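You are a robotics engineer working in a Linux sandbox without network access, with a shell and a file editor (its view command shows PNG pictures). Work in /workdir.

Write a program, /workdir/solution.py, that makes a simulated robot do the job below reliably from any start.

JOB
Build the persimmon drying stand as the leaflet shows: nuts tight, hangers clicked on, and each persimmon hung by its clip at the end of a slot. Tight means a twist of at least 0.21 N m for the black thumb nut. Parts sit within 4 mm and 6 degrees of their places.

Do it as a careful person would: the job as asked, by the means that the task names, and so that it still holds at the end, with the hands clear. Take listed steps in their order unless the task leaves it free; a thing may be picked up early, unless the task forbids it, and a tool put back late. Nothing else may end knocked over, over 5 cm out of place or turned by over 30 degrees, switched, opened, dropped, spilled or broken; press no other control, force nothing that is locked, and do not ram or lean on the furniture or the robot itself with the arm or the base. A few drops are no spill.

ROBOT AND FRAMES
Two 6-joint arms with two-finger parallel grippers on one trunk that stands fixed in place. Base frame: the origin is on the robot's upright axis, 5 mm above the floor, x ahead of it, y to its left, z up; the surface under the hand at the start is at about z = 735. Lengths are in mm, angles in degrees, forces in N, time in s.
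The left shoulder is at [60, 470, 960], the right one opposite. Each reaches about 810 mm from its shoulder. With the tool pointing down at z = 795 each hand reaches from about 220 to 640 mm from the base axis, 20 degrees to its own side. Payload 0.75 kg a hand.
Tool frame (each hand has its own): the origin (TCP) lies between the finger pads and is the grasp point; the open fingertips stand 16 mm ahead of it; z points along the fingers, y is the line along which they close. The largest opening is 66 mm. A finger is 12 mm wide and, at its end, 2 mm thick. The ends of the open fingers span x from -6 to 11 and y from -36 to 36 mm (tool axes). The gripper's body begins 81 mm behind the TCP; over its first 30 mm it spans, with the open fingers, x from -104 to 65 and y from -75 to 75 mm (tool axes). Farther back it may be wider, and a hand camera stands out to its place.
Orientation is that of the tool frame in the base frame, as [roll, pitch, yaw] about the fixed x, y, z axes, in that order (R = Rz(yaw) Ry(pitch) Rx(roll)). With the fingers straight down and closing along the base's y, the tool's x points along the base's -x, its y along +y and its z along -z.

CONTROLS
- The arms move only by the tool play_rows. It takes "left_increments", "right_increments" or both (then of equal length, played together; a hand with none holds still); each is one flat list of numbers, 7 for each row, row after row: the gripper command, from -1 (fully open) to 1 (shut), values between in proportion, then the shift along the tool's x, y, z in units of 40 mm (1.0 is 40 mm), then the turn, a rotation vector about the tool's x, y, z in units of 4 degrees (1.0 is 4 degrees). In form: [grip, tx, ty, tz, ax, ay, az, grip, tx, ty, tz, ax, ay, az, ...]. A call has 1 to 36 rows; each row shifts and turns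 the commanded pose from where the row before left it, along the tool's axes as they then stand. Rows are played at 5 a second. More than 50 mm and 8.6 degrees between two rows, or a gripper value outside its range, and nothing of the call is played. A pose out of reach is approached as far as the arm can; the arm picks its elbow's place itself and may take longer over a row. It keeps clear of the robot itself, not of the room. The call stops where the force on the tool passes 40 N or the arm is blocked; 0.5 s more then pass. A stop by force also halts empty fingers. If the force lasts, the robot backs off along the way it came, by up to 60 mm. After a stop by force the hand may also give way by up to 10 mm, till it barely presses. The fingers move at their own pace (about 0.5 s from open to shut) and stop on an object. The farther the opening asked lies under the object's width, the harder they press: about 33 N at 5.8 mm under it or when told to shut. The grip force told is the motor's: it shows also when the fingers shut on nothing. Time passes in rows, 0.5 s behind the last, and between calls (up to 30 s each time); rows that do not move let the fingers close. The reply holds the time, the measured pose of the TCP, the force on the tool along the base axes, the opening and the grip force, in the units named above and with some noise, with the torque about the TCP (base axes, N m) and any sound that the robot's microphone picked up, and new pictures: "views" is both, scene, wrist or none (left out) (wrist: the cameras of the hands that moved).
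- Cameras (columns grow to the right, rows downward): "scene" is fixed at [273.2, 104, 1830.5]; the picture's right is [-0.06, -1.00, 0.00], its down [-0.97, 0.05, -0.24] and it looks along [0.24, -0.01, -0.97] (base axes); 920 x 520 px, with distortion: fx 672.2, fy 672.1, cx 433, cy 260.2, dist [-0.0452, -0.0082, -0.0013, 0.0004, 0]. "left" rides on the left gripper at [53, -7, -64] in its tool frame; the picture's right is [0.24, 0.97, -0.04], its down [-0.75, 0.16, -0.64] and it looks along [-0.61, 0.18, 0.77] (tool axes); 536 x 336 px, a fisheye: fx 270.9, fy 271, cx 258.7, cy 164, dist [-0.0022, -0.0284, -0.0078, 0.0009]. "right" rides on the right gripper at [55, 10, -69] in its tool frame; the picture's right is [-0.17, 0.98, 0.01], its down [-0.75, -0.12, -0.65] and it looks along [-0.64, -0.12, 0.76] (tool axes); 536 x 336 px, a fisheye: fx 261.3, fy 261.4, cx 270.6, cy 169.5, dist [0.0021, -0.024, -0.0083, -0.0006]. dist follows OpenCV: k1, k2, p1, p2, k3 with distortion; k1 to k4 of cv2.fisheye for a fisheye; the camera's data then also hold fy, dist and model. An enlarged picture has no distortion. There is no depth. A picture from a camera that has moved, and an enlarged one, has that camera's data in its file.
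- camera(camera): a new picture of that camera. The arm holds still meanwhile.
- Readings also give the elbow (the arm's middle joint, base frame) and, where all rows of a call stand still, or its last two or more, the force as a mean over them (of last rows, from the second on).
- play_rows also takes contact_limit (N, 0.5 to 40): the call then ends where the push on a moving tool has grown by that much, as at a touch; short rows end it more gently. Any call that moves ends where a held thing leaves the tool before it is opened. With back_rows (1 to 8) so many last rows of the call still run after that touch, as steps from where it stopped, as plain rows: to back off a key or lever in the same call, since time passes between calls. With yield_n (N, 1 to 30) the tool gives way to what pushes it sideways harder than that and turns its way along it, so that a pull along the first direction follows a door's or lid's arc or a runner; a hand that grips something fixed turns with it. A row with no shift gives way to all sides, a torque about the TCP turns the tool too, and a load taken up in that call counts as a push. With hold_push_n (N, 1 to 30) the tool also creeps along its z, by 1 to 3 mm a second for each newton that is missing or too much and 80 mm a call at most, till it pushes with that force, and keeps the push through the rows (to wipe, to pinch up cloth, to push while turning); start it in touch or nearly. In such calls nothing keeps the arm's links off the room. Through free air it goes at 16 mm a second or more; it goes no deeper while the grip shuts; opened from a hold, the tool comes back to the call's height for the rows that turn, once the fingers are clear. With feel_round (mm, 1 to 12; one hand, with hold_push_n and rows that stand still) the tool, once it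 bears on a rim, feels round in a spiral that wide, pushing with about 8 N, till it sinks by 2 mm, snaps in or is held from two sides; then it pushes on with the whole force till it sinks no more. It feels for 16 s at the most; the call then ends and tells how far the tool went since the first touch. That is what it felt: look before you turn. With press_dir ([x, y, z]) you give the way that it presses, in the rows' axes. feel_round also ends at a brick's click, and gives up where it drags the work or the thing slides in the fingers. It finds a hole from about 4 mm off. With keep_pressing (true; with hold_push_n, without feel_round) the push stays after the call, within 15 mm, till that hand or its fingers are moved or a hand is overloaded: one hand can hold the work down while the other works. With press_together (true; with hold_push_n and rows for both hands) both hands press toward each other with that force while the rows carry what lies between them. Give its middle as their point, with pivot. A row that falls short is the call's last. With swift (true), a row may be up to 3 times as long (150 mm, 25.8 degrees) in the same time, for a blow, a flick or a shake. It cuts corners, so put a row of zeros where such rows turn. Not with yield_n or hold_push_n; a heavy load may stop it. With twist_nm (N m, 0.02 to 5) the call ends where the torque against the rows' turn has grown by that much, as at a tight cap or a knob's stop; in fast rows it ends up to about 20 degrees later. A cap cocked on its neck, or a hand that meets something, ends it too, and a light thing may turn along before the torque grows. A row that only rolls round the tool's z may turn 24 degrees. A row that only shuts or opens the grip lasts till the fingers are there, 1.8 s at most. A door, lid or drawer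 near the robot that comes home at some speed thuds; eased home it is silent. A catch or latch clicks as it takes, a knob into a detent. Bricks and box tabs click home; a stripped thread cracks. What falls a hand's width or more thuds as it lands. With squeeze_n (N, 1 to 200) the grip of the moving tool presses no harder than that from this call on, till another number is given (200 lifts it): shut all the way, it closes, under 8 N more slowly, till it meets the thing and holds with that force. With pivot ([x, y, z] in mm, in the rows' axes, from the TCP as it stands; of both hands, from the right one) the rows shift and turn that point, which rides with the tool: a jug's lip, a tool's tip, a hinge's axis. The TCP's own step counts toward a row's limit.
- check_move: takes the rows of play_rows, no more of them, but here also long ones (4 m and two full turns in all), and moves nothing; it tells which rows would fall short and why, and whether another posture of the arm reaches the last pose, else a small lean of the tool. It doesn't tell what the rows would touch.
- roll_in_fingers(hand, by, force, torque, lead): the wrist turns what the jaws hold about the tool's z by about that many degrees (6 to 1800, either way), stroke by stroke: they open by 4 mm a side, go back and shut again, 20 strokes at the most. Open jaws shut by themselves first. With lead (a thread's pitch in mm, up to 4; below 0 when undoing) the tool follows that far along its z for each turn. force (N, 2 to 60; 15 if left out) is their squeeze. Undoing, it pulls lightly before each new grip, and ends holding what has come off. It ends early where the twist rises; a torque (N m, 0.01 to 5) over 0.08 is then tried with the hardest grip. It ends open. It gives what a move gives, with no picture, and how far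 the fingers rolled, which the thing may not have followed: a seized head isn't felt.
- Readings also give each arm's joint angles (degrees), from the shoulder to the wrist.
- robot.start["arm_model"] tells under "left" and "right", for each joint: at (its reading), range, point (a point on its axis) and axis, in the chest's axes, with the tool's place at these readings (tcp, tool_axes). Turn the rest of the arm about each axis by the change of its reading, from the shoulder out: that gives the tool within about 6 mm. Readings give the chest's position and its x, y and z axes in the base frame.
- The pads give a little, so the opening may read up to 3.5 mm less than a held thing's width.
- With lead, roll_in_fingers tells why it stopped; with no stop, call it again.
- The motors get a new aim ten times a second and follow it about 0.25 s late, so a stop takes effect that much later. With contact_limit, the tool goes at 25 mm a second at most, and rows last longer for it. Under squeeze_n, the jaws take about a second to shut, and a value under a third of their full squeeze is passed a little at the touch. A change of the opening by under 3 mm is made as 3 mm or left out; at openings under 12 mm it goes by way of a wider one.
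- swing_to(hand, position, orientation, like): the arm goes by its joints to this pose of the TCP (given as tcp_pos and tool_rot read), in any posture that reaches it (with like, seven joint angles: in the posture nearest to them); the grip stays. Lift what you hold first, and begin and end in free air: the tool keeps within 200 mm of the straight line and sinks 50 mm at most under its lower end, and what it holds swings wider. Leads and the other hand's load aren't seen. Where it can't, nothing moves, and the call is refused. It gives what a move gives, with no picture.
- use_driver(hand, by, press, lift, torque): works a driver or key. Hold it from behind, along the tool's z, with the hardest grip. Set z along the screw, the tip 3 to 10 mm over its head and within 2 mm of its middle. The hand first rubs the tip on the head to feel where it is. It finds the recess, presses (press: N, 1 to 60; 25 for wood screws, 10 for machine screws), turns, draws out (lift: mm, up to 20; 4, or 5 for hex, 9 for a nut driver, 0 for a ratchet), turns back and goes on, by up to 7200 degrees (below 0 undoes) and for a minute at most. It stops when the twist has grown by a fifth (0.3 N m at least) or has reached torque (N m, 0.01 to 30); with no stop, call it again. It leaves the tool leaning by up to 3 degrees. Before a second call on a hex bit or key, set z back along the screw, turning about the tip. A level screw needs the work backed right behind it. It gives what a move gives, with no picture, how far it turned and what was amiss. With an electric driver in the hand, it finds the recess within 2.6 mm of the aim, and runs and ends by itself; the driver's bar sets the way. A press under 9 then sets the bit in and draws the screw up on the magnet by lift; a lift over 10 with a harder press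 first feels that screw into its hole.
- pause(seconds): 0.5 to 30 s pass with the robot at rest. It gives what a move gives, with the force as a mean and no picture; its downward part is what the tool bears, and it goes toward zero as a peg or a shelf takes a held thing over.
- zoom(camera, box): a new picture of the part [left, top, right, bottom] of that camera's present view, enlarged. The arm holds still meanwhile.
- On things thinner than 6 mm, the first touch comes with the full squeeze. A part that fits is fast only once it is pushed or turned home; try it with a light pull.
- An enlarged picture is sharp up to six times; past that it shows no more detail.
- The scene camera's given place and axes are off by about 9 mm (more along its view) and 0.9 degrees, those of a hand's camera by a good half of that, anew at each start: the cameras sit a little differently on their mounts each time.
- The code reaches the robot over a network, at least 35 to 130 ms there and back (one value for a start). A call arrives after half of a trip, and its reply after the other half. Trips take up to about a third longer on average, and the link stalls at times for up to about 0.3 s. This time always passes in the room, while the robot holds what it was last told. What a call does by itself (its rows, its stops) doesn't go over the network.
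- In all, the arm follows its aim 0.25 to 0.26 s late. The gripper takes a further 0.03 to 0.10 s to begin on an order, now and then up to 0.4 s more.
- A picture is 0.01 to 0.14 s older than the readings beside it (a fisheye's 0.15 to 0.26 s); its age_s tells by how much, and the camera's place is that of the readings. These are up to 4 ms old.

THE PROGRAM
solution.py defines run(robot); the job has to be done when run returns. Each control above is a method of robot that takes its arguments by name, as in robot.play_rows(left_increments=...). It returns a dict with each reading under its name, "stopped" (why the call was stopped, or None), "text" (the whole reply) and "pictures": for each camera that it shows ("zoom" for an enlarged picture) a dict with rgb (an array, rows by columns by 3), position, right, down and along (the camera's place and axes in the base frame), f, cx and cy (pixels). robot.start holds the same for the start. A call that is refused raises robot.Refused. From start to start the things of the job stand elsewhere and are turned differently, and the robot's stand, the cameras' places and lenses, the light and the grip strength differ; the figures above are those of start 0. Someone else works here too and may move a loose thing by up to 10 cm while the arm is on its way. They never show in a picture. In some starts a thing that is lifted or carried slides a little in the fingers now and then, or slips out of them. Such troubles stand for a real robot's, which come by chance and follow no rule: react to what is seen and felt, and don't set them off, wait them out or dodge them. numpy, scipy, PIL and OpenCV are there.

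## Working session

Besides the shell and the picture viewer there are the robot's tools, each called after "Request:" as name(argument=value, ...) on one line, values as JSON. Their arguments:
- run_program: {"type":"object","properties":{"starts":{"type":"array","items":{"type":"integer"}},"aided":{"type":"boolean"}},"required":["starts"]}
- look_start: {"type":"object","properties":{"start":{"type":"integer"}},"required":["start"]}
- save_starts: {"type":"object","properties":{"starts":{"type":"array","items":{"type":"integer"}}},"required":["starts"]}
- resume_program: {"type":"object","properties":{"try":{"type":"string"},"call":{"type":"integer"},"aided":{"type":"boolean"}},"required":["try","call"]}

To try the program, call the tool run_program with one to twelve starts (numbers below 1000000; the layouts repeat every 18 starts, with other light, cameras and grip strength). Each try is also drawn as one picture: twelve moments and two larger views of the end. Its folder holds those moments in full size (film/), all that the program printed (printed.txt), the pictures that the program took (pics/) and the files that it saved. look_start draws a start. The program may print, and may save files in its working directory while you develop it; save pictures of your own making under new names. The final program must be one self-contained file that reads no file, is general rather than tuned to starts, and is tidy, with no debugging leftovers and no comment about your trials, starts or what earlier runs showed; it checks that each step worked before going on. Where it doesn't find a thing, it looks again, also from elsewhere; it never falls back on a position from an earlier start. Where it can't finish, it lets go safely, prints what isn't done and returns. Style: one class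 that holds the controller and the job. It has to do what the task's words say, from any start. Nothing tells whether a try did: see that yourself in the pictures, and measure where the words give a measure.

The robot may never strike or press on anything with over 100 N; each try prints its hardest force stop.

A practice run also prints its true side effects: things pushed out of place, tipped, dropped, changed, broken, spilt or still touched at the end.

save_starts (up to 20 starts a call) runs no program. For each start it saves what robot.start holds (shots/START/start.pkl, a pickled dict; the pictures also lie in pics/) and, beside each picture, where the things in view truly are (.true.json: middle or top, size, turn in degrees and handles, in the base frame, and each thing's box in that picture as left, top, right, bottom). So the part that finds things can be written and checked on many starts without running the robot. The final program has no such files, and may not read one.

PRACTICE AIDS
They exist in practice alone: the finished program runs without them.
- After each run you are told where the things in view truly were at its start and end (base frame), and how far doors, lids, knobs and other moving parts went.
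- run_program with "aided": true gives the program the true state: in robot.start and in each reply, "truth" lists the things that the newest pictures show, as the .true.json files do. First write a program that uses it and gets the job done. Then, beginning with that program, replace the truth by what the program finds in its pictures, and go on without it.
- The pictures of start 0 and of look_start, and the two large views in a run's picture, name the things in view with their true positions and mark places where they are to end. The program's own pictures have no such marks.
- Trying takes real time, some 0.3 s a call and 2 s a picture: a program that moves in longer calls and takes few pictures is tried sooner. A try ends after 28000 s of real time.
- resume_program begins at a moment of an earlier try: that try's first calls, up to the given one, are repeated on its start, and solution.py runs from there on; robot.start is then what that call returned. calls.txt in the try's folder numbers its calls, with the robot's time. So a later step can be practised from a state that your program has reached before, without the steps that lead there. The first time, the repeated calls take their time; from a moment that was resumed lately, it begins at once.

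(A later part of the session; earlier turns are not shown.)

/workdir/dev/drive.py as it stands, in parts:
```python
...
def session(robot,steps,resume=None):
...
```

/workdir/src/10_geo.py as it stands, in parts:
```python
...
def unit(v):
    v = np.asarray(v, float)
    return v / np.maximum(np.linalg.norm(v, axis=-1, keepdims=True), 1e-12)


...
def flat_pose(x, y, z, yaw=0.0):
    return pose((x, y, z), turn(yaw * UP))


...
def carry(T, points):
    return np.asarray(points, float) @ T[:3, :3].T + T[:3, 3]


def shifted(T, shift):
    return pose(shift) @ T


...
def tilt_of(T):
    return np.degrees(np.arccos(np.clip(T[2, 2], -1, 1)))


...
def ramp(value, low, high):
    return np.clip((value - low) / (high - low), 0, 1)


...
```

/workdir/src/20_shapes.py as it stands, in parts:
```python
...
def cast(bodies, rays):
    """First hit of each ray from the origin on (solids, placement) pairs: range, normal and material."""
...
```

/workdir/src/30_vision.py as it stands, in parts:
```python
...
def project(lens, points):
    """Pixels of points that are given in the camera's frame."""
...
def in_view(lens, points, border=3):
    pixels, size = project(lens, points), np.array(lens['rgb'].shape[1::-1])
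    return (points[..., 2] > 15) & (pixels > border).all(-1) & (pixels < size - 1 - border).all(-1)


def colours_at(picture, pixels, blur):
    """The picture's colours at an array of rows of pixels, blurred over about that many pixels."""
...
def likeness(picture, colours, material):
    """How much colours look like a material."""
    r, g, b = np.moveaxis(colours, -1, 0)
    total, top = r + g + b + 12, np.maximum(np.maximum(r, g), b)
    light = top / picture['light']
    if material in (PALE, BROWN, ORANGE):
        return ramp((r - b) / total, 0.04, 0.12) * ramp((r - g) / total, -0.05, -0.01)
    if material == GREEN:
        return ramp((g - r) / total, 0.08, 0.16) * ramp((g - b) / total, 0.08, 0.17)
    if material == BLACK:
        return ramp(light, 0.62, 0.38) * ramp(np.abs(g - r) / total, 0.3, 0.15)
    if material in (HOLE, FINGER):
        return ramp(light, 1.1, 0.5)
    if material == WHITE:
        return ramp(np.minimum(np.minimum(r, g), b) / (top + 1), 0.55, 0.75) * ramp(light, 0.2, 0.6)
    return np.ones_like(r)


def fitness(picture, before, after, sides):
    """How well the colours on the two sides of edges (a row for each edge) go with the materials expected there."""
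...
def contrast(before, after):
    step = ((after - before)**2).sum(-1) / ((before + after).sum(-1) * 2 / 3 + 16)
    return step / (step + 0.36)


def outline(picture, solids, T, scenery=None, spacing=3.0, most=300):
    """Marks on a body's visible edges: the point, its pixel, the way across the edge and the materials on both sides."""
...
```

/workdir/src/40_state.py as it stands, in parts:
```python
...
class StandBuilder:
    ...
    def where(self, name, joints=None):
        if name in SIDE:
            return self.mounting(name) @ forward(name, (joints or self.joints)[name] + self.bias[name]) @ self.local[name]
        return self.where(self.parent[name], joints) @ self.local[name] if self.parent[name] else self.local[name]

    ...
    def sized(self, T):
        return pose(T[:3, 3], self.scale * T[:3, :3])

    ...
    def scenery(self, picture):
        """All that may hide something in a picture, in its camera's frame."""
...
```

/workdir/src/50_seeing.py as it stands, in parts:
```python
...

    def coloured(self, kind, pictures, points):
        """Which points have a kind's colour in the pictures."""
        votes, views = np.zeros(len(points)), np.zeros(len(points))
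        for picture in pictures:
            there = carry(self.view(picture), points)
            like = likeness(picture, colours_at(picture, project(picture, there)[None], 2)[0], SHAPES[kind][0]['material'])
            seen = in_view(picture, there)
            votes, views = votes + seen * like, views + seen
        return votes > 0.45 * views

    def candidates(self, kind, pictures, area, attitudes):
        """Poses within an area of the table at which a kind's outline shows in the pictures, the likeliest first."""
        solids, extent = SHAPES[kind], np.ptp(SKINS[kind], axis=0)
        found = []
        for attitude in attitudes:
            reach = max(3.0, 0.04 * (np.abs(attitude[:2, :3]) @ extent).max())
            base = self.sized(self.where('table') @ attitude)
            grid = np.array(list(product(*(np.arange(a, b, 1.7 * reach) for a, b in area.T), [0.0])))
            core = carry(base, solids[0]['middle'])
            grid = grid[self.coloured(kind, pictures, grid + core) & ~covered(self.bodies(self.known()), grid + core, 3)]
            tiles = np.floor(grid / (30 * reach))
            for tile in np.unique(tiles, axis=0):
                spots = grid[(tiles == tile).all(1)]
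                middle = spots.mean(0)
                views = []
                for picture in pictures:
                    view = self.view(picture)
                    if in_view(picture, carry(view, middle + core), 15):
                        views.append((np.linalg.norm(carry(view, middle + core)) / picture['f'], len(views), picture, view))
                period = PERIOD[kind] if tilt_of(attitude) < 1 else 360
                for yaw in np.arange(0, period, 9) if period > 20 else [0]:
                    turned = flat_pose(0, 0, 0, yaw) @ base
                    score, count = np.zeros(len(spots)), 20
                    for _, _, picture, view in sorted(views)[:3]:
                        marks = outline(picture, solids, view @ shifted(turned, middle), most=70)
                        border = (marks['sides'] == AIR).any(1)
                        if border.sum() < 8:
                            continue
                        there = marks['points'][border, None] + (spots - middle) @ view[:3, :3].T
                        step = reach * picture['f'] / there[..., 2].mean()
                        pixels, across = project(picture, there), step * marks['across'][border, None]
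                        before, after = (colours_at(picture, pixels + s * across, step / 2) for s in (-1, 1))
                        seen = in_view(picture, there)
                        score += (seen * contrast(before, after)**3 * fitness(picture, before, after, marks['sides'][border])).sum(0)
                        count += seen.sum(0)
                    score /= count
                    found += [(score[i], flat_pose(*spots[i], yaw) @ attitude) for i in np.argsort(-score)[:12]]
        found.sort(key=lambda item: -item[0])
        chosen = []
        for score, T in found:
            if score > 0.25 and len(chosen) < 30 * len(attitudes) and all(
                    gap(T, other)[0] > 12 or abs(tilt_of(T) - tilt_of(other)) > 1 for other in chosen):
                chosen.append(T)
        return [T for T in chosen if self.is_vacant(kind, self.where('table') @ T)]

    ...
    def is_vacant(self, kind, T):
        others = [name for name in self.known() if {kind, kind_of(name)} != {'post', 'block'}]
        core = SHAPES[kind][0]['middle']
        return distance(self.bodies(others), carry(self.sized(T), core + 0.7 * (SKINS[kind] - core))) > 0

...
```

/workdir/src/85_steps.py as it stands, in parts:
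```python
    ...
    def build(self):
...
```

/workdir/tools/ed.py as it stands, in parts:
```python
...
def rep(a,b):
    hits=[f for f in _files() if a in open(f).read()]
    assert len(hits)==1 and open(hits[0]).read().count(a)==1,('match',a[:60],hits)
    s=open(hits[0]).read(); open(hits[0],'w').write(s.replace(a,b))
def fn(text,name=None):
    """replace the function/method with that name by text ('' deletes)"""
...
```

```bash
cd /workdir; cat src/80_job.py src/85_steps.py src/90_run.py; cat dev/drive.py
```

```text
    # ---- the steps of the job

    def seat(self, name, x=0.0, y=0.0, z=0.0, yaw=0.0):
        """The pose at a point of a part's nominal shape."""
        return self.where(name) @ flat_pose(*self.scale * np.array([x, y, z]), yaw)

    def place(self, kind, index=0, end=0):
        """Where the leaflet wants the part of a step."""
        if kind == 'post':
            return self.seat('sole', index * SPAN, 0, SOLE_TOP)
        if kind == 'beam':
            right, left = (self.point(self.fitted['post', side], STUD_TOP * UP) for side in (-1, 1))
            return flat_pose(*(left + right) / 2 - self.scale * STUD * UP, heading_of(left - right))
        if kind == 'nut':
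            return self.seat(self.fitted['post', index], z=POST_TOP + BEAM_TOP)
        if kind == 'hanger':
            return self.seat('beam', index * PITCH, 0, NOTCH_FLOOR - PLATE_LOW, 90)
        return self.seat(self.fitted['hanger', index], end * (SLOT_END + STEM), 0, PLATE_TOP - HEAD_LOW)

    def confirm(self, step, name):
        """Counts a step as done if its part is seen to sit in its place."""
        key = pose(KEYS[step[0]][0])
        shift, angle = gap(self.where(name) @ key, self.nearest(name, self.place(*step)) @ key)
        angle = tilt_of(self.where(name)) if step[0] == 'persimmon' else angle
        if shift > 2.8 or angle > 5:
            raise RuntimeError(f'the {name} is {shift:.1f} mm and {angle:.0f} degrees off its place')
        self.fitted[step] = name

    def face(self, name, yaw):
        """Of the two ways round that look alike, takes a part to lie the one nearer to this yaw."""
        if abs(wrap(yaw_of(self.where(name)) - yaw)) > 90:
            self.put(name, self.parent[name], self.local[name] @ flat_pose(0, 0, 0, 180), 0.5 * ON_TABLE + 0.1)

    def towing_way(self):
        """Poses of the sole on its way to where both arms reach it, clear of the block that holds the posts."""
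        start, block, ways = self.where('sole'), self.bodies(self.known('block')), []
        for y, bend in product((0, 15, 30), (1, 2, 4)):
            end = self.where('table') @ flat_pose(HOME[0], y, 0, 90)
            way = [shifted(blend(start, end, t), (t**bend - t) * (end[1, 3] - start[1, 3]) * Y) for t in np.linspace(0, 1, 30)]
            ways.append((min(distance(block, carry(self.sized(T), SKINS['sole']), 20) for T in way[2:]), -len(ways), way))
        return max(ways)[2]

    def towing_poses(self, hand, way):
        """Poses of a hand whose shut fingers stay in the socket on its side while the sole goes a way."""
        options, obstacles, hull = [], self.obstacles(['sole', 'beam']), hull_of(0)
        for roll, skew, extra in product(range(-90, 91, 30), range(-45, 46, 15), (-6, 0, 12, 24)):
            poses = []
            for T in way:
                mouth = carry(self.sized(T), (SIDE[hand] * SPAN, 0, SOLE_TOP))
                out = mouth - SHOULDER[hand]
                lean = np.interp(np.linalg.norm(out[:2]), (520, 670, 760), (extra, 31 + extra, 60))
                axes = tool_axes(heading_of(out) + skew, lean) @ turn(roll * UP)
                poses.append(pose(mouth, axes) @ pose((-2.5, 0, 12 * np.cos(RAD * lean) - TIP)))
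            room = min(self.room(obstacles, carry(T, hull[hull[:, 2] < -20])) for T in (poses[0] @ BACK_OFF, *poses[::3]))
            cost = strain(self.angles(hand, np.array(poses))).max() + abs(roll) / 90 + abs(skew) / 40 + abs(extra) / 20
            options.append((cost - min(room, 20) / 2, len(options), poses))
        return min(options)[2]

    def clear_way(self, way):
        """Lays the beam on the sole, and sets aside whatever else lies in the sole's way."""
        swept = [(SHAPES['sole'][:1], self.sized(shifted(T, -5 * UP))) for T in way]

        def room(name, place):
            return distance(swept, carry(self.sized(place), SKINS[kind_of(name)]))

        for name in self.known()[::-1]:
            if self.parent[name] != 'table' or kind_of(name) in ('sole', 'block', 'post') or room(name, self.where(name)) > 18:
                continue
            if name == 'beam':
                self.set_down(name, [self.seat('sole', 0, y, SOLE_TOP) for y in (56, -56)], 'sole')
            else:
                self.set_down(name, self.spots(name, self.where(name)[:3, 3]), suits=lambda place: room(name, place) > 28)

    def tow(self):
        """Draws the sole toward the robot with a hand in each socket."""
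        self.clear_way(self.towing_way())
        for hand in SIDE:
            self.set_jaws(hand, 0)
            self.travel(hand, self.angles(hand, self.towing_poses(hand, self.towing_way())[0] @ BACK_OFF))
        self.doubt('sole', 1.5 * ON_TABLE)
        for hand in SIDE:
            if not self.look(['sole'], [hand], self.point('sole', (SIDE[hand] * SPAN, 0, SOLE_TOP)), 60):
                raise RuntimeError('the sole is not where it was')
        way = self.towing_way()
        poses = {hand: self.towing_poses(hand, way) for hand in SIDE}
        for hand in SIDE:
            self.glide(hand, poses[hand][0] @ pose(-16 * UP))
            self.settle(hand, poses[hand][0] @ pose(-14 * UP), tolerance=1.5)
            self.glide(hand, poses[hand][0], 6.0)
        pull = 4 * unit(way[-1][:3, 3] - way[0][:3, 3]) - 3 * UP
        self.play({hand: [q + give(hand, q, pull) for q in self.lead(hand, self.angles(hand, np.array(poses[hand])))]
                   for hand in SIDE})
        self.play({hand: [self.joints[hand]] * 2 for hand in SIDE})
        left, right = (carry(self.where(hand), PAD) for hand in SIDE)
        self.put('sole', 'table', flat_pose(*(left + right)[:2] / 2, 0, heading_of(left - right)), [6, 6, 0.2, 0.1, 0.1, 2])
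        for hand in SIDE:
            self.glide(hand, shifted(self.where(hand), 70 * UP))
        self.doubt('beam', [5, 15, 0, 0, 0, 3])
        if 'sole' not in self.look(['sole', *self.known('beam')], ['scene', *SIDE]):
            raise RuntimeError('the sole did not follow the fingers')

    def lay_out(self):
        """A nut has to be turned from straight above, which an arm can only do near by: brings sole and nuts there."""
        self.face('sole', 90)
        if np.greater(gap(self.where('sole'), self.towing_way()[-1]), (16, 6)).any():
            self.tow()
        nuts = []
        for side in (-1, 1):
            goal = self.seat('sole', side * SPAN, 0, SOLE_TOP + POST_TOP + BEAM_TOP)
            nuts.append(self.within_reach('nut', goal, 30 * UP, nuts)[0])
        self.fitted['sole',] = 'sole'

    def line_up(self, hand, step, height, *others):
        """Brings the held part to a height over its place by sight of it and of others. Gives the hand's last pose."""
        name, keys = self.load(hand), KEYS[step[0]]
        self.doubt('sole', ON_TABLE)
        self.check_load(hand, *others)
        self.glide(hand, shifted(self.tool_for(hand, self.place(*step)), (height + 7) * UP))
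        self.doubt(name, 0.3 * IN_HAND)
        seen = [part for key in keys
                for part in self.look([name, *others], [hand, OTHER[hand]], self.point(name, key) - np.outer((0, 20), UP), 25)]
        if not set(seen) & set(others):
            raise RuntimeError(f'the place for the {name} is not to be seen')
        T = self.tool_for(hand, self.place(*step))
        self.creep(hand, shifted(T, height * UP), carry(self.sized(self.local[name]), keys))
        return T

    def set_post(self, side):
        step, depth = ('post', side), self.scale * TENON
        name, hand = self.fetch(step, (depth + 20) * UP)
        if self.push(hand, self.line_up(hand, step, depth + 1.5, 'sole'), 21, wiggle=2.5, least=12) > 3:
            raise RuntimeError(f'the {name} does not go into its socket')
        self.release(hand, 'sole', 'sole')
        self.confirm(step, name)

    def mount_beam(self):
        step, depth, posts = ('beam',), self.scale * STUD, self.known('post')
        name, hand = self.fetch(step, (depth + 22) * UP)
        self.watch(OTHER[hand], self.point(self.fitted['post', -SIDE[hand]], STUD_TOP * UP))
        if self.push(hand, self.line_up(hand, step, depth + 1.5, *posts, 'sole'), 18, wiggle=2.0, least=9) > 3:
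            raise RuntimeError('the beam does not go over the studs')
        self.release(hand, 'sole', 'sole', *posts)
        self.face(name, 90)
        self.confirm(step, name)

    def nut_height(self, side, name):
        """Looks how far a nut stands over the beam."""
        post = self.fitted['post', side]
        self.doubt(name, [0.2, 0.2, 1, 0.3, 0.3, 3])
        self.doubt('sole', ON_TABLE)
        if name not in self.look([name, post, 'beam'], SIDE, self.point(name, (0, 0, 0)), 30):
            raise RuntimeError(f'the {name} is not on its stud')
        return (inverse(self.seat('beam', z=BEAM_TOP)) @ self.where(name))[2, 3]

    def start_nut(self, side):
        step, depth, post = ('nut', side), self.scale * (STUD - BEAM_TOP), self.fitted['post', side]
        name, hand = self.fetch(step, (depth + 20) * UP)
        self.roll(hand, -36 * ((self.joints[hand][5] + STROKE / 2) // 36))
        self.watch(OTHER[hand], self.point(post, STUD_TOP * UP), 85.0)
        T = self.line_up(hand, step, depth + 1.5, post, 'beam')
        if not self.is_proper('nut', inverse(self.local[name])):
            raise RuntimeError(f'the {name} is askew in the fingers')
        self.push(hand, shifted(T, (depth - 3) * UP), 3)
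        self.play({hand: [self.aim[hand] + give(hand, self.joints[hand], -4 * UP)]})
        before = self.nut_height(side, name)
        self.roll(hand, STROKE / 2 - self.joints[hand][5], 8.0)
        if before - self.nut_height(side, name) < 0.4:
            raise RuntimeError(f'the {name} has not caught the thread')
        self.put(name, post, inverse(self.where(post)) @ self.where(name), 0.5)
        self.fitted[step] = name

    def tighten_nut(self, side):
        name, hand = self.fitted['nut', side], 'left' if side > 0 else 'right'
        tools = [tool for tool, _, _ in grips('nut', round(self.scale, 2), (0, 0, -1)) if self.is_proper('nut', tool)]
        for _ in range(12):
            self.set_jaws(hand, 45)
            T = min((self.where(name) @ tool for tool in tools), key=lambda T: (self.angles(hand, T)[5] + 166) % 360)
            grip = inverse(self.where(name)) @ T
            if gap(self.where(hand), T)[0] > 10:
                self.travel(hand, self.angles(hand, T @ BACK_OFF))
                self.watch(OTHER[hand], self.point(name, (0, 0, 0)), 85.0)
                self.glide(hand, T)
            self.roll(hand, self.angles(hand, T)[5] - self.joints[hand][5], 23.0)
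            self.roll(hand, 0)
            free = 360 / LEAD * (self.nut_height(side, name) - 1.5)
            self.settle(hand, self.where(name) @ grip, [(0, -15, PAD[2]), (0, 15, PAD[2])], 0.9)
            self.set_jaws(hand, 0)
            held = inverse(self.where(hand)) @ self.where(name)
            twist = self.roll(hand, np.clip(free, 0, STROKE / 2 - self.joints[hand][5]))
            while twist < TIGHT and self.joints[hand][5] < STROKE / 2 - 8:
                twist = self.roll(hand, np.clip((TIGHT + 0.05 - twist) / 0.03, 2, 12))
                if twist > TIGHT:
                    twist = np.mean([twist] + [self.roll(hand, 0) for _ in range(3)])
            self.local[name] = self.local[name] @ flat_pose(0, 0, 0, yaw_of(inverse(self.where(name)) @ self.where(hand) @ held))
            if twist >= TIGHT:
                self.let_go(hand, self.opening(hand))
                if self.nut_height(side, name) > 1.5:
                    raise RuntimeError(f'the {name} has jammed')
                self.fitted['twist', side] = name
                return
        raise RuntimeError(f'the {name} does not get tight')

    def click_hanger(self, notch):
        step, depth = ('hanger', notch), self.scale * (PLATE_LOW + BEAM_TOP - NOTCH_FLOOR)
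        name, hand = self.fetch(step, (depth + 20) * UP)
        self.watch(OTHER[hand], carry(self.place(*step), PLATE_LOW * UP))
        self.push(hand, self.line_up(hand, step, depth, 'beam'), 30, wiggle=2.0, least=30, deepest=6)
        if not self.clicked:
            raise RuntimeError(f'the {name} has not clicked')
        self.release(hand, 'beam', 'beam')
        self.face(name, 0)
        self.confirm(step, name)

    def hang_persimmon(self, notch, end):
        step, hanger = ('persimmon', notch, end), self.fitted['hanger', notch]
        out = end * self.where(hanger)[:3, 0]
        entry = self.scale * (68 * out + 30 * UP)
        name, plan = self.within_reach('persimmon', self.place(*step), entry)
        hand, stations = plan[0], [(40, 5), (24, 5), (6, 4), (-0.8, 1.5)]
        if self.parent[name] == hanger:
            self.grasp(name, *plan[:3])
            stations = [(-1.8, 1.5)]
        else:
            self.carry_over(name, plan, entry)
        self.way_out[hand] = 45 * out
        self.watch(OTHER[hand], self.point(hanger, [(end * x, 0, PLATE_TOP) for x in (SLOT_END, HANGER_END)]), 90.0)
        for way, height in stations:
            self.doubt('sole', 0.5 * ON_TABLE)
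            self.doubt(name, IN_HAND)
            focus = np.vstack([self.point(name, SKINS['persimmon']), self.point(hanger, (0, 0, PLATE_TOP))])
            if len(self.look([name, hanger], SIDE, focus, 15)) < 2 and way > 30:
                raise RuntimeError(f'the {name} or its slot is not to be seen')
            T = shifted(self.tool_for(hand, self.place(*step)), way * out + height * UP)
            if way > 30:
                self.glide(hand, T)
            else:
                self.creep(hand, T, carry(self.sized(self.local[name]), KEYS['persimmon']), out, 1.5)
        self.release(hand, hanger, hanger)
        self.confirm(step, name)

    def withdraw(self, hand):
        """Takes a hand out of the work, with the loose part that it may hold."""
        self.anchor(hand)
        name, gripping = self.load(hand), self.jaws[hand] > 0.99 and self.opening(hand) > 6
        if name and not gripping:
            self.forget(name)
        if gripping and not name:
            self.set_jaws(hand, self.opening(hand) + GAPE)
        way, self.way_out[hand] = self.way_out[hand], 60 * UP
        if self.where(hand)[2, 3] < TABLE_HEIGHT + 230:
            self.glide(hand, shifted(self.where(hand), way if self.load(hand) else 60 * UP), 8.0)

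    def recover(self, keep):
        """Gets the hands clear and the parts known again. Unless told to keep it, sets down what is held."""
        for hand in SIDE:
            self.withdraw(hand)
        for hand in SIDE:
            if name := self.load(hand):
                self.watch(OTHER[hand], self.point(name, (0, 0, 0)), 90.0)
                self.doubt(name, SLIP)
                if not self.look([name], SIDE) or not keep and kind_of(name) != 'post':
                    self.set_down(name, self.spots(name, self.where(name)[:3, 3]))
        self.refresh()

    def build(self):
        actions = dict(sole=self.lay_out, post=self.set_post, beam=self.mount_beam, nut=self.start_nut,
                       twist=self.tighten_nut, hanger=self.click_hanger, persimmon=self.hang_persimmon)
        if not self.known():
            self.survey()
        for step in STEPS:
            for attempt in range(5):
                if step in self.fitted:
                    break
                try:
                    if attempt:
                        self.recover(keep=attempt % 2)
                    elif step == STEPS[0]:
                        self.refresh()
                    actions[step[0]](*step[1:])
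                except (RuntimeError, self.robot.Refused) as trouble:
                    self.report(trouble)
            if step not in self.fitted:
                break
            self.done(step)
        for hand in SIDE:
            self.park(hand)

    def report(self, trouble):
        print(trouble)

    def done(self, step):
        pass

def run(robot):
    StandBuilder(robot).build()
"""Runs steps with checkpoints, for resume_program."""
from dbg import *
import traceback
class Proxy:
    def __init__(s,robot,n=0): s._r=robot; s.n=n; s.start=robot.start; s.Refused=robot.Refused; s.B=None
    def __getattr__(s,k):
        f=getattr(s._r,k)
        def g(**a):
            s.n+=1; r=f(**a)
            if r.get('truth') and k in('zoom','camera'): s.B.truth=r['truth']
            return r
        return g
def rr(v,n=1): return '['+' '.join(f'{x:.{n}f}' for x in np.ravel(v))+']'
class Drv(Dbg):
    trace=False; clicked=False
    def ck(s,tag):
        pickle.dump({k:v for k,v in s.__dict__.items() if k not in('robot','f','pics','t0')}|dict(n=s.robot.n),open(f'ck_{tag}.pkl','wb')); s.log('CK',tag,s.robot.n)
    def look(s,names,cameras,*a,**k):
        s.keep=True; s.pics=[]; before=s.remember(); r=super().look(names,cameras,*a,**k)
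        for p in s.pics: s.overlay(p,[n for n in names if n in s.parent],f"ov_{p['id']:03d}.jpg")
        if s.pics: pickle.dump((before,names,[{k:v for k,v in p.items() if k!='blurred'} for p in s.pics]),open(f"lk_{s.pics[0]['id']:03d}.pkl",'wb'))
        if s.quiet<2 or len(r)<len(names): s.log('look',*[f"{n} d{rr((s.local[n]-before[1][n])[:3,3])}{gap(s.local[n],before[1][n])[1]:.1f}"+''.join(' e'+rr(e) for _,e in s.compare([n])) for n in r])
        return r
    def play(s,aims,**k):
        super().play(aims,**k)
        for h in aims: open('lags.txt','a').write(' '.join(map(str,[SIDE[h],*s.joints[h].round(2),*(s.aim[h]-s.joints[h]).round(2),*s.reply[h+'_force'],*s.reply[h+'_wrist_torque']]))+'\n')
        if s.trace:
            for h in aims: s.log('   ',h[0],rr(s.where(h)[:3,3]),'lag',rr(s.aim[h]-s.joints[h],2),'F',rr(s.reply[h+'_force'],0),'o',s.opening(h),s.reply.get('sound') or '')
    def settle(s,hand,T,keys=(PAD,),*a,**k):
        n=s.robot.n; m=s.miss(hand,T,keys); super().settle(hand,T,keys,*a,**k); s.log('settle',s.robot.n-n,rr(m),rr(s.miss(hand,T,keys)),gap(T,s.where(hand))[1])
    def creep(s,hand,T,keys,*a,**k):
        n=s.robot.n; super().creep(hand,T,keys,*a,**k); s.log('creep',s.robot.n-n,rr(s.miss(hand,T,keys)),gap(T,s.where(hand))[1])
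    def push(s,hand,T,*a,**k):
        n=s.robot.n; t=s.trace; s.trace=s.tracepush; r=super().push(hand,T,*a,**k); s.trace=t; s.log('push',s.robot.n-n,r,rr(s.miss(hand,T,[PAD]))); return r
    tracepush=False
    def note(s,r):
        super().note(r)
        x={k:v for k,v in r.items() if k not in('text','truth','pictures','clock') and not k.startswith(('left','right','chest')) and v}
        if x: s.log('REPLY',x)
    def nut_height(s,*a):
        q=s.quiet; s.quiet=2; h=super().nut_height(*a); s.quiet=q; print(f'h={h:.2f}',end=' ',file=s.f); return h
    def grasp(s,name,hand,grip,width):
        s.log('GRASP',name,hand,'lean',round(180-tilt_of(grip)),'w',width,rr(s.where(name)[:3,3],0)); super().grasp(name,hand,grip,width)
    def report(s,t): s.log('TROUBLE',t); s.ck('trouble%d'%s.robot.n)
    def done(s,step):
        if step not in s.__dict__.setdefault('logged',[]): s.logged.append(step); s.ck('_'.join(map(str,step)))
    def survey(s):
        s.keep=True; s.pics=[]; q=s.quiet; s.quiet=1; super().survey(); s.quiet=q; s.save('survey.pkl'); s.pics=[]
        E=s.compare(); m=np.median([e for _,e in E if e is not None] or [np.zeros(5)],0)
        s.log('SURVEY',len(s.known()),round(s.scale,3),rr(m),*[n+(rr(e-m) if e is not None else ' MISSING') for n,e in E if e is None or np.abs(e-m).max()>3.5]); s.ck('survey')
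    def confirm(s,step,name):
        P=s.nearest(name,s.place(*step)); s.log('CONFIRM',step,rr(carry(s.where(name),KEYS[step[0]][0])-carry(P,KEYS[step[0]][0])),rr(turn_of(inverse(P)@s.where(name)))); super().confirm(step,name)
    def find(s,name,overview,hands):
        s.log('FIND',name); super().find(name,overview,hands)
        s.log('FOUND',name,*((rr(s.where(name)[:3,3]),tilt_of(s.where(name)),*[rr(e) for _,e in s.compare([name])]) if name in s.parent else ['NOT']))
    def search(s,names,pictures,*a,**k):
        if k.get('fallen'): pickle.dump((s.remember(),names,[{k:v for k,v in p.items() if k!='blurred'} for p in pictures],a),open(f"se_{pictures[0]['id']:03d}.pkl",'wb'))
        q=s.quiet; s.quiet=max(q,1); r=super().search(names,pictures,*a,**k); s.quiet=q; return r
    def refresh(s):
        q=s.quiet; s.quiet=max(q,1); super().refresh(); s.quiet=q; s.log('refreshed')
def session(robot,steps,resume=None):
    P=Proxy(robot)
    if resume:
        d=pickle.load(open('/workdir/runs/%s/ck_%s.pkl'%resume,'rb')); P.n=d.pop('n'); B=Drv.__new__(Drv); B.__dict__.update(d)
        B.robot=P; B.f=open('log.txt','w'); B.t0=time.time(); B.pics=[]; B.trace=B.tracepush=False
    else: B=Drv(P)
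    P.B=B
    try: steps(B)
    except Exception: B.log(traceback.format_exc(limit=-3))
    B.ck('end')
```

```bash
cd /workdir; cat dev/sv.py dev/replay.py dev/allsv.sh dev/t27.py tools/ed.py tools/ov; ls runs | tail -30
```

```text
"""Replay surveys: sv.py [-v] folders"""
from replay import *
class SV(Replay):
    def __init__(s,folder):
        s.D=pickle.load(open(folder+'/survey.pkl','rb')); s.i=0; Dbg.__init__(s,types.SimpleNamespace(start=s.D['start']),None); s.quiet=1
    def anchor(s,h): pass
    def brief(s,tag=''):
        E=s.compare(); m=np.median([e for _,e in E if e is not None] or [np.zeros(5)],0)
        print(tag,len(s.known()),round(s.scale,3),m[:3].round(1),*[n+(str((e-m).round(0)) if e is not None else '?') for n,e in E if e is None or np.abs(e-m).max()>4],f'{time.time()-s.t0:.0f}s',flush=True)
    def search_missing(s,p):
        super().search_missing(p)
        if s.verbose: s.brief('  sm')
    def fit(s,names,pics,*a,**k):
        q=super().fit(names,pics,*a,**k)
        if s.verbose and (len(names)>1 or names[0] in SIDE or k.get('within')): print(f"{len(names) if len(names)>1 else names[0][:3]}:{q:.2f}",end=' ')
        return q
if __name__=='__main__':
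    for f in sys.argv[1:]:
        if f!='-v': B=SV(f); B.verbose='-v' in sys.argv; B.survey(); B.brief(f[-11:])
from dbg import *
class Replay(Dbg):
    verbose=True
    def __init__(self, folder):
        self.D=pickle.load(open(folder+'/data.pkl','rb')); self.i=0
        super().__init__(types.SimpleNamespace(start=self.D['start']),None)
    def swing(self,*a,**k): pass
    def grip(self,*a,**k): pass
    def snap(self,camera,*a,**k):
        P=self.D['pics']
        if P[self.i]['camera']!=camera+' camera':
            if camera=='scene': return []
            while P[self.i]['camera']!=camera+' camera': self.i+=1
        p=P[self.i]; self.i+=1; self.joints=dict(p['joints']); self.drift(self.joints); self.pics.append(p); return [p]
def sheet(ims,fn='/workdir/tmp/a.jpg',cols=4,w=450):
    ims=[cv2.resize(np.ascontiguousarray(i),(w,int(w*i.shape[0]/i.shape[1])),interpolation=cv2.INTER_AREA) for i in ims]
    H=max(i.shape[0] for i in ims); rows=-(-len(ims)//cols); out=np.zeros((rows*H,cols*w,3),np.uint8)
    for k,i in enumerate(ims): out[k//cols*H:k//cols*H+i.shape[0],k%cols*w:k%cols*w+w]=i
    Image.fromarray(out).save(fn,quality=90)
cd /workdir/dev; F=(../runs/03[23]_start*); (python3 sv.py ${F[@]:0:8} > /tmp/k1 2>&1 & python3 sv.py ${F[@]:8} > /tmp/k2 2>&1; wait); cat /tmp/k1 /tmp/k2 | cut -c1-260
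from sv import *
for f in sys.argv[1:]:
    B=SV(f); B.verbose=False; B.recall(B.D['memory']); P=B.D['pics']; E=B.compare(); m=np.median([e for _,e in E if e is not None],0)
    for n,e in E:
        if e is None:
            k=kind_of(n); T=[t for t in truth_things(B.truth) if t[0]==k and all(np.linalg.norm((t[1]+m[:3]-B.where(o)[:3,3])[:2])>20 for o in B.known(k))][0]
            L=flat_pose(*(T[1]+m[:3])[:2],26*B.scale*(k=='post'),T[2]); C=B.candidates(k,P,WORK_AREA,B.attitudes(k,False))
            mem=B.remember(); B.put(n,'table',L,4*ON_TABLE); q=B.fit([n],P,least=.1); L=B.local[n]; B.recall(mem)
            print(f[-7:],n,f'q={q:.2f}','vacant',B.is_vacant(k,B.where('table')@L),len(C),[(round(gap(c,L)[0]),round(wrap(yaw_of(c)-yaw_of(L),PERIOD[k]))) for c in C[:12]])
"""Tiny editing helpers for src/*.py"""
import glob,re
def _files(): return sorted(glob.glob('/workdir/src/*.py'))
def rep(a,b):
    hits=[f for f in _files() if a in open(f).read()]
    assert len(hits)==1 and open(hits[0]).read().count(a)==1,('match',a[:60],hits)
    s=open(hits[0]).read(); open(hits[0],'w').write(s.replace(a,b))
def fn(text,name=None):
    """replace the function/method with that name by text ('' deletes)"""
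    text=text.strip('\n'); name=name or re.search(r'def (\w+)',text).group(1); n=0
    for f in _files():
        L=open(f).read().split('\n')
        for i,l in enumerate(L):
            m=re.match(r'( {0,4})def %s\('%name,l)
            if m:
                ind=len(m.group(1)); j=i+1
                while j<len(L) and (not L[j].strip() or len(L[j])-len(L[j].lstrip())>ind): j+=1
                if text:
                    while not L[j-1].strip(): j-=1
                L[i:j]=text.split('\n') if text else ([] if j<len(L) else ['']); open(f,'w').write('\n'.join(L)); n+=1; break
    assert n==1,(name,n)
#!/bin/bash
# ov RUN cols width id...
r=$(ls -d /workdir/runs/$1* | head -1); c=$2; w=$3; shift 3; fs=""; for i in "$@"; do fs="$fs $r/ov_$(printf %03d $i).jpg"; done; python3 /workdir/tools/mont.py /workdir/tmp/a.jpg $c $w $fs
018_start0
019_start0
020_start0
021_start0
022_start0
023_start0
024_start0
025_start0
026_start0
027_start0
028_start0
029_start0
030_start0
031_start0
032_start1
032_start2
032_start3
032_start4
032_start5
032_start7
033_start10
033_start11
033_start12
033_start13
033_start14
033_start17
033_start25
033_start6
033_start8
033_start9
```

```bash
cd /workdir; cat dev/dbg.py; ls runs/033_start14 | head -30
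```

```text
"""Development wrapper: logging, truth comparison, overlays."""
import os
os.environ['OMP_NUM_THREADS']='1'; os.environ['OPENBLAS_NUM_THREADS']='1'
import glob, pickle, time, types, sys
from PIL import Image
core = types.ModuleType('core'); SRC=''.join(open(f).read() for f in sorted(glob.glob('/workdir/src/*.py')))
import linecache; linecache.cache['core.py']=(len(SRC),None,SRC.splitlines(True),'core.py')
exec(compile(SRC,'core.py','exec'),core.__dict__); sys.modules['core']=core
from core import *
np.set_printoptions(precision=2, suppress=True, linewidth=220)
def truth_things(tr):
    out=[]
    for t in tr or []:
        k=t['name'].split()[-1]
        if k in COUNT: out.append((k,np.array(t['centre']),t['yaw']+(90 if k in('hanger','block') else 0),t['tilt']))
    return out
class Dbg(StandBuilder):
    draw=False; keep=False
    def __init__(self, robot, out='log.txt'):
        self.f=open(out,'w') if out else sys.stdout; self.pics=[]; self.t0=time.time(); self.count=0; self.truth=robot.start.get('truth'); self.quiet=0
        super().__init__(robot)
    def log(self,*a): print(f"[{time.time()-self.t0:4.0f} {self.reply['clock']:5.0f}]",*[round(float(x),2) if isinstance(x,(float,np.floating)) else x for x in a],file=self.f,flush=True)
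    def overlay(self,p,names=None,fn=None,hands=False):
        im=p['rgb'].copy(); view=inverse(self.where(p['camera'],p['joints']))
        for n in names or self.known():
            m=outline(p,SHAPES[kind_of(n)],view@self.sized(self.where(n,p['joints'])),self.scenery(p),most=500,spacing=5)
            for u,v in np.round(m['pixels']).astype(int): im[v,u]=(255,0,255)
        if hands:
            for solids,T in self.scenery(p)[len(self.known()):]:
                for s in solids:
                    for e in s['edges']:
                        P=carry(T,np.linspace(*s['corners'][e],20)); P=P[P[:,2]>5]
                        if len(P)>1: cv2.polylines(im,[np.round(project(p,P)).astype(np.int32)],False,(255,255,0))
        if p['camera']!='scene camera': im=im[::-1,::-1]
        if fn: Image.fromarray(im).save(fn)
        return im
    def compare(self,names=None):
        th=truth_things(self.truth); out=[]
        for n in names or self.parts:
            if n not in self.parent: out.append((n,None)); continue
            k=kind_of(n); S=SKINS[k]; c=self.point(n,(S.min(0)+S.max(0))/2); T=self.where(n)
            c2=[t for t in th if t[0]==k]
            if not c2: continue
            t=min(c2,key=lambda t:np.linalg.norm(t[1]-c))
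            out.append((n,np.r_[c-t[1],wrap(yaw_of(T)-t[2],PERIOD[k]) if k!='persimmon' else 0,tilt_of(T)-t[3]]))
        return out
    def snap(self,*a,**k):
        r=super().snap(*a,**k)
        for p in r:
            p['id']=self.count; self.count+=1
            if self.keep: self.pics.append(p)
        return r
    def fit(self,names,pictures,*a,**k):
        q=super().fit(names,pictures,*a,**k)
        if not self.quiet: print(f"{names[0] if len(names)==1 else len(names)}@{','.join(str(p['id'])+p['camera'][0] for p in pictures) if len(pictures)<5 else 'all'}:{q:.2f}",end=' ',file=self.f)
        return q
    def search(self,names,pictures,*a,**k):
        t=time.time(); r=super().search(names,pictures,*a,**k)
        if not self.quiet: self.log('search',names[0],r,time.time()-t)
        return r
    def save(self,fn='data.pkl'):
        pickle.dump(dict(start=self.robot.start,pics=[{k:v for k,v in p.items() if k!='blurred'} for p in self.pics],memory=self.remember()),open(fn,'wb'))
calls.txt
ck_end.pkl
ck_survey.pkl
film
film.png
full.pkl
lags.txt
log.txt
pics
printed.txt
solution.py
survey.pkl
```

View /workdir/start0/pics/000_scene.png

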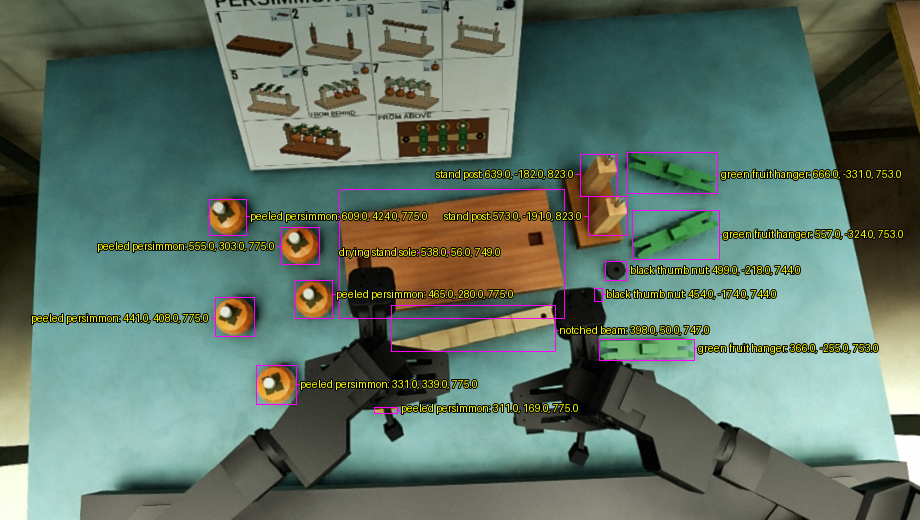

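```bash
cd /workdir; cat > tmp/e1.py <<'EOF'
import sys; sys.path.insert(0,'/workdir/tools')
from ed import *
rep('''    if material in (PALE, BROWN, ORANGE):
        return ramp((r - b) / total, 0.04, 0.12) * ramp((r - g) / total, -0.05, -0.01)
''','''    if material in (PALE, BROWN, ORANGE):
        return ramp((r - b) / total + 0.05 * (material == PALE), 0.04, 0.11) * ramp((r - g) / total, -0.055, -0.015)
''')
rep('''        return ramp((g - r) / total, 0.08, 0.16) * ramp((g - b) / total, 0.08, 0.17)''',
    '''        return ramp((g - r) / total, 0.06, 0.14) * ramp((g - b) / total, 0.05, 0.13)''')
fn('''
    def coloured(self, kind, pictures, points):
        """Which points have a kind's colour in the pictures, and for each picture which of the points it shows."""
        views = [(picture, carry(self.view(picture), points)) for picture in pictures]
        shown = np.array([in_view(*view) for view in views])
        like = np.array([likeness(picture, colours_at(picture, project(picture, there)[None], 2)[0], SHAPES[kind][0]['material'])
                         for picture, there in views])
        likely = (shown * like).sum(0) > 0.25 * shown.sum(0)
        for row, (picture, there) in zip(shown, views):
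            row &= likely
            row[row] = cast(self.scenery(picture), unit(there[row]))[0] > np.linalg.norm(there[row], axis=1)
        return (shown * like).sum(0) > 0.6 * shown.sum(0), shown
''')
fn('''
    def candidates(self, kind, pictures, area, attitudes):
        """Poses within an area of the table at which a kind's outline shows in the pictures, the likeliest first."""
        solids, extent = SHAPES[kind], np.ptp(SKINS[kind], axis=0)
        views, found = [self.view(picture) for picture in pictures], []
        for attitude in attitudes:
            reach = max(3.0, 0.04 * (np.abs(attitude[:2, :3]) @ extent).max())
            base = self.sized(self.where('table') @ attitude)
            grid = np.array(list(product(*(np.arange(a, b, 1.7 * reach) for a, b in area.T), [0.0])))
            core = carry(base, solids[0]['middle'])
            coloured, shown = self.coloured(kind, pictures, grid + core)
            grid, shown = grid[coloured], shown[:, coloured]
            tiles, period = np.floor(grid / (20 * reach)), PERIOD[kind] if tilt_of(attitude) < 1 else 360
            for tile in np.unique(tiles, axis=0):
                spots, shows = grid[(tiles == tile).all(1)], shown[:, (tiles == tile).all(1)]
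                middle = spots.mean(0)
                worth = [row.mean()**2 * picture['f'] / np.linalg.norm(carry(view, middle + core))
                         for row, picture, view in zip(shows, pictures, views)]
                for yaw in np.arange(0, period, 9) if period > 20 else [0]:
                    turned = flat_pose(0, 0, 0, yaw) @ base
                    score, count = np.zeros(len(spots)), 20
                    for i in np.argsort(worth)[-min(4, np.count_nonzero(worth)):]:
                        picture, view = pictures[i], views[i]
                        marks = outline(picture, solids, view @ shifted(turned, middle), most=70)
                        border = (marks['sides'] == AIR).any(1)
                        if border.sum() < 8:
                            continue
                        there = marks['points'][border, None] + (spots - middle) @ view[:3, :3].T
                        step = reach * picture['f'] / there[..., 2].mean()
                        pixels, across = project(picture, there), step * marks['across'][border, None]
                        before, after = (colours_at(picture, pixels + s * across, step / 2) for s in (-1, 1))
                        seen = in_view(picture, there) & shows[i]
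                        score += (seen * contrast(before, after)**3 * fitness(picture, before, after, marks['sides'][border])).sum(0)
                        count += seen.sum(0)
                    score /= count
                    found += [(score[i], flat_pose(*spots[i], yaw) @ attitude) for i in np.argsort(-score)[:8]]
        found.sort(key=lambda item: -item[0])
        chosen = []
        for score, T in found:
            if score > 0.25 and len(chosen) < 30 * len(attitudes) and all(
                    gap(T, other)[0] > 12 or abs(tilt_of(T) - tilt_of(other)) > 1 for other in chosen):
                chosen.append(T)
        if kind == 'post' and 'block' in self.parent:
            chosen[:0] = [self.local['block'] @ flat_pose(*self.scale * np.array([x, 0, SOLE_TOP])) for x in (-32, 32)]
        return [T for T in chosen if self.is_vacant(kind, self.where('table') @ T)]
''')
fn('',name='covered')
EOF
python3 tmp/e1.py; grep -n "covered" src/*.py; bash dev/allsv.sh
```

```text
/032_start1 16 1.032 [-2.5 -2.2 -1.1] 44s
/032_start2 16 0.978 [-1.3  4.7 -1.6] 43s
/032_start3 16 0.963 [-2.   0.6  0.4] 38s
/032_start4 16 0.951 [-1.1 -0.6 -1.1] 41s
/032_start5 16 1.067 [-7.2  3.1 -1.4] 38s
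/032_start7 16 1.046 [ 2.  -3.2 -1.9] 60s
033_start10 16 1.012 [-7.  -6.2 -1.2] persimmon 2[4. 0. 0. 0. 0.] persimmon 3[ 5. -2.  0.  0.  0.] persimmon 6[5. 0. 0. 0. 0.] hanger 3[-4. -2. -0. -0. -0.] 36s
033_start11 16 1.08 [ 3.6  6.1 -0.6] persimmon 1[-5.  2. -0. -0. -0.] persimmon 3[-4.  1.  0. -0.  0.] persimmon 5[-4. -1.  0. -0.  0.] hanger 3[ 4. -0. -1.  0. -0.] 39s
033_start12 16 0.949 [-0.9 -1.7 -0.3] 41s
033_start13 16 1.028 [-0.8  5.9 -1.9] 46s
033_start14 16 1.034 [ 1.6 -0.3 -2.2] 44s
033_start17 16 1.051 [ 1.8 -1.8 -0.3] 44s
033_start25 16 1.048 [ 3.6 -0.3 -0.7] 37s
/033_start6 16 0.94 [-3.5 -1.6 -1.4] 43s
/033_start8 16 1.025 [-0.8 -1.2 -0.8] 39s
/033_start9 16 1.073 [ 3.2 -4.6 -1.2] 45s
```

```bash
cd /workdir; cat > solution.py <<'EOF'
import sys; sys.path.insert(0,'/workdir/dev')
from drive import *
def steps(B): B.build()
def run(robot): session(robot,steps)
EOF
python3 -c "import solution"; cp solution.py dev/wrap_full.py
```

```text
(no output)
```

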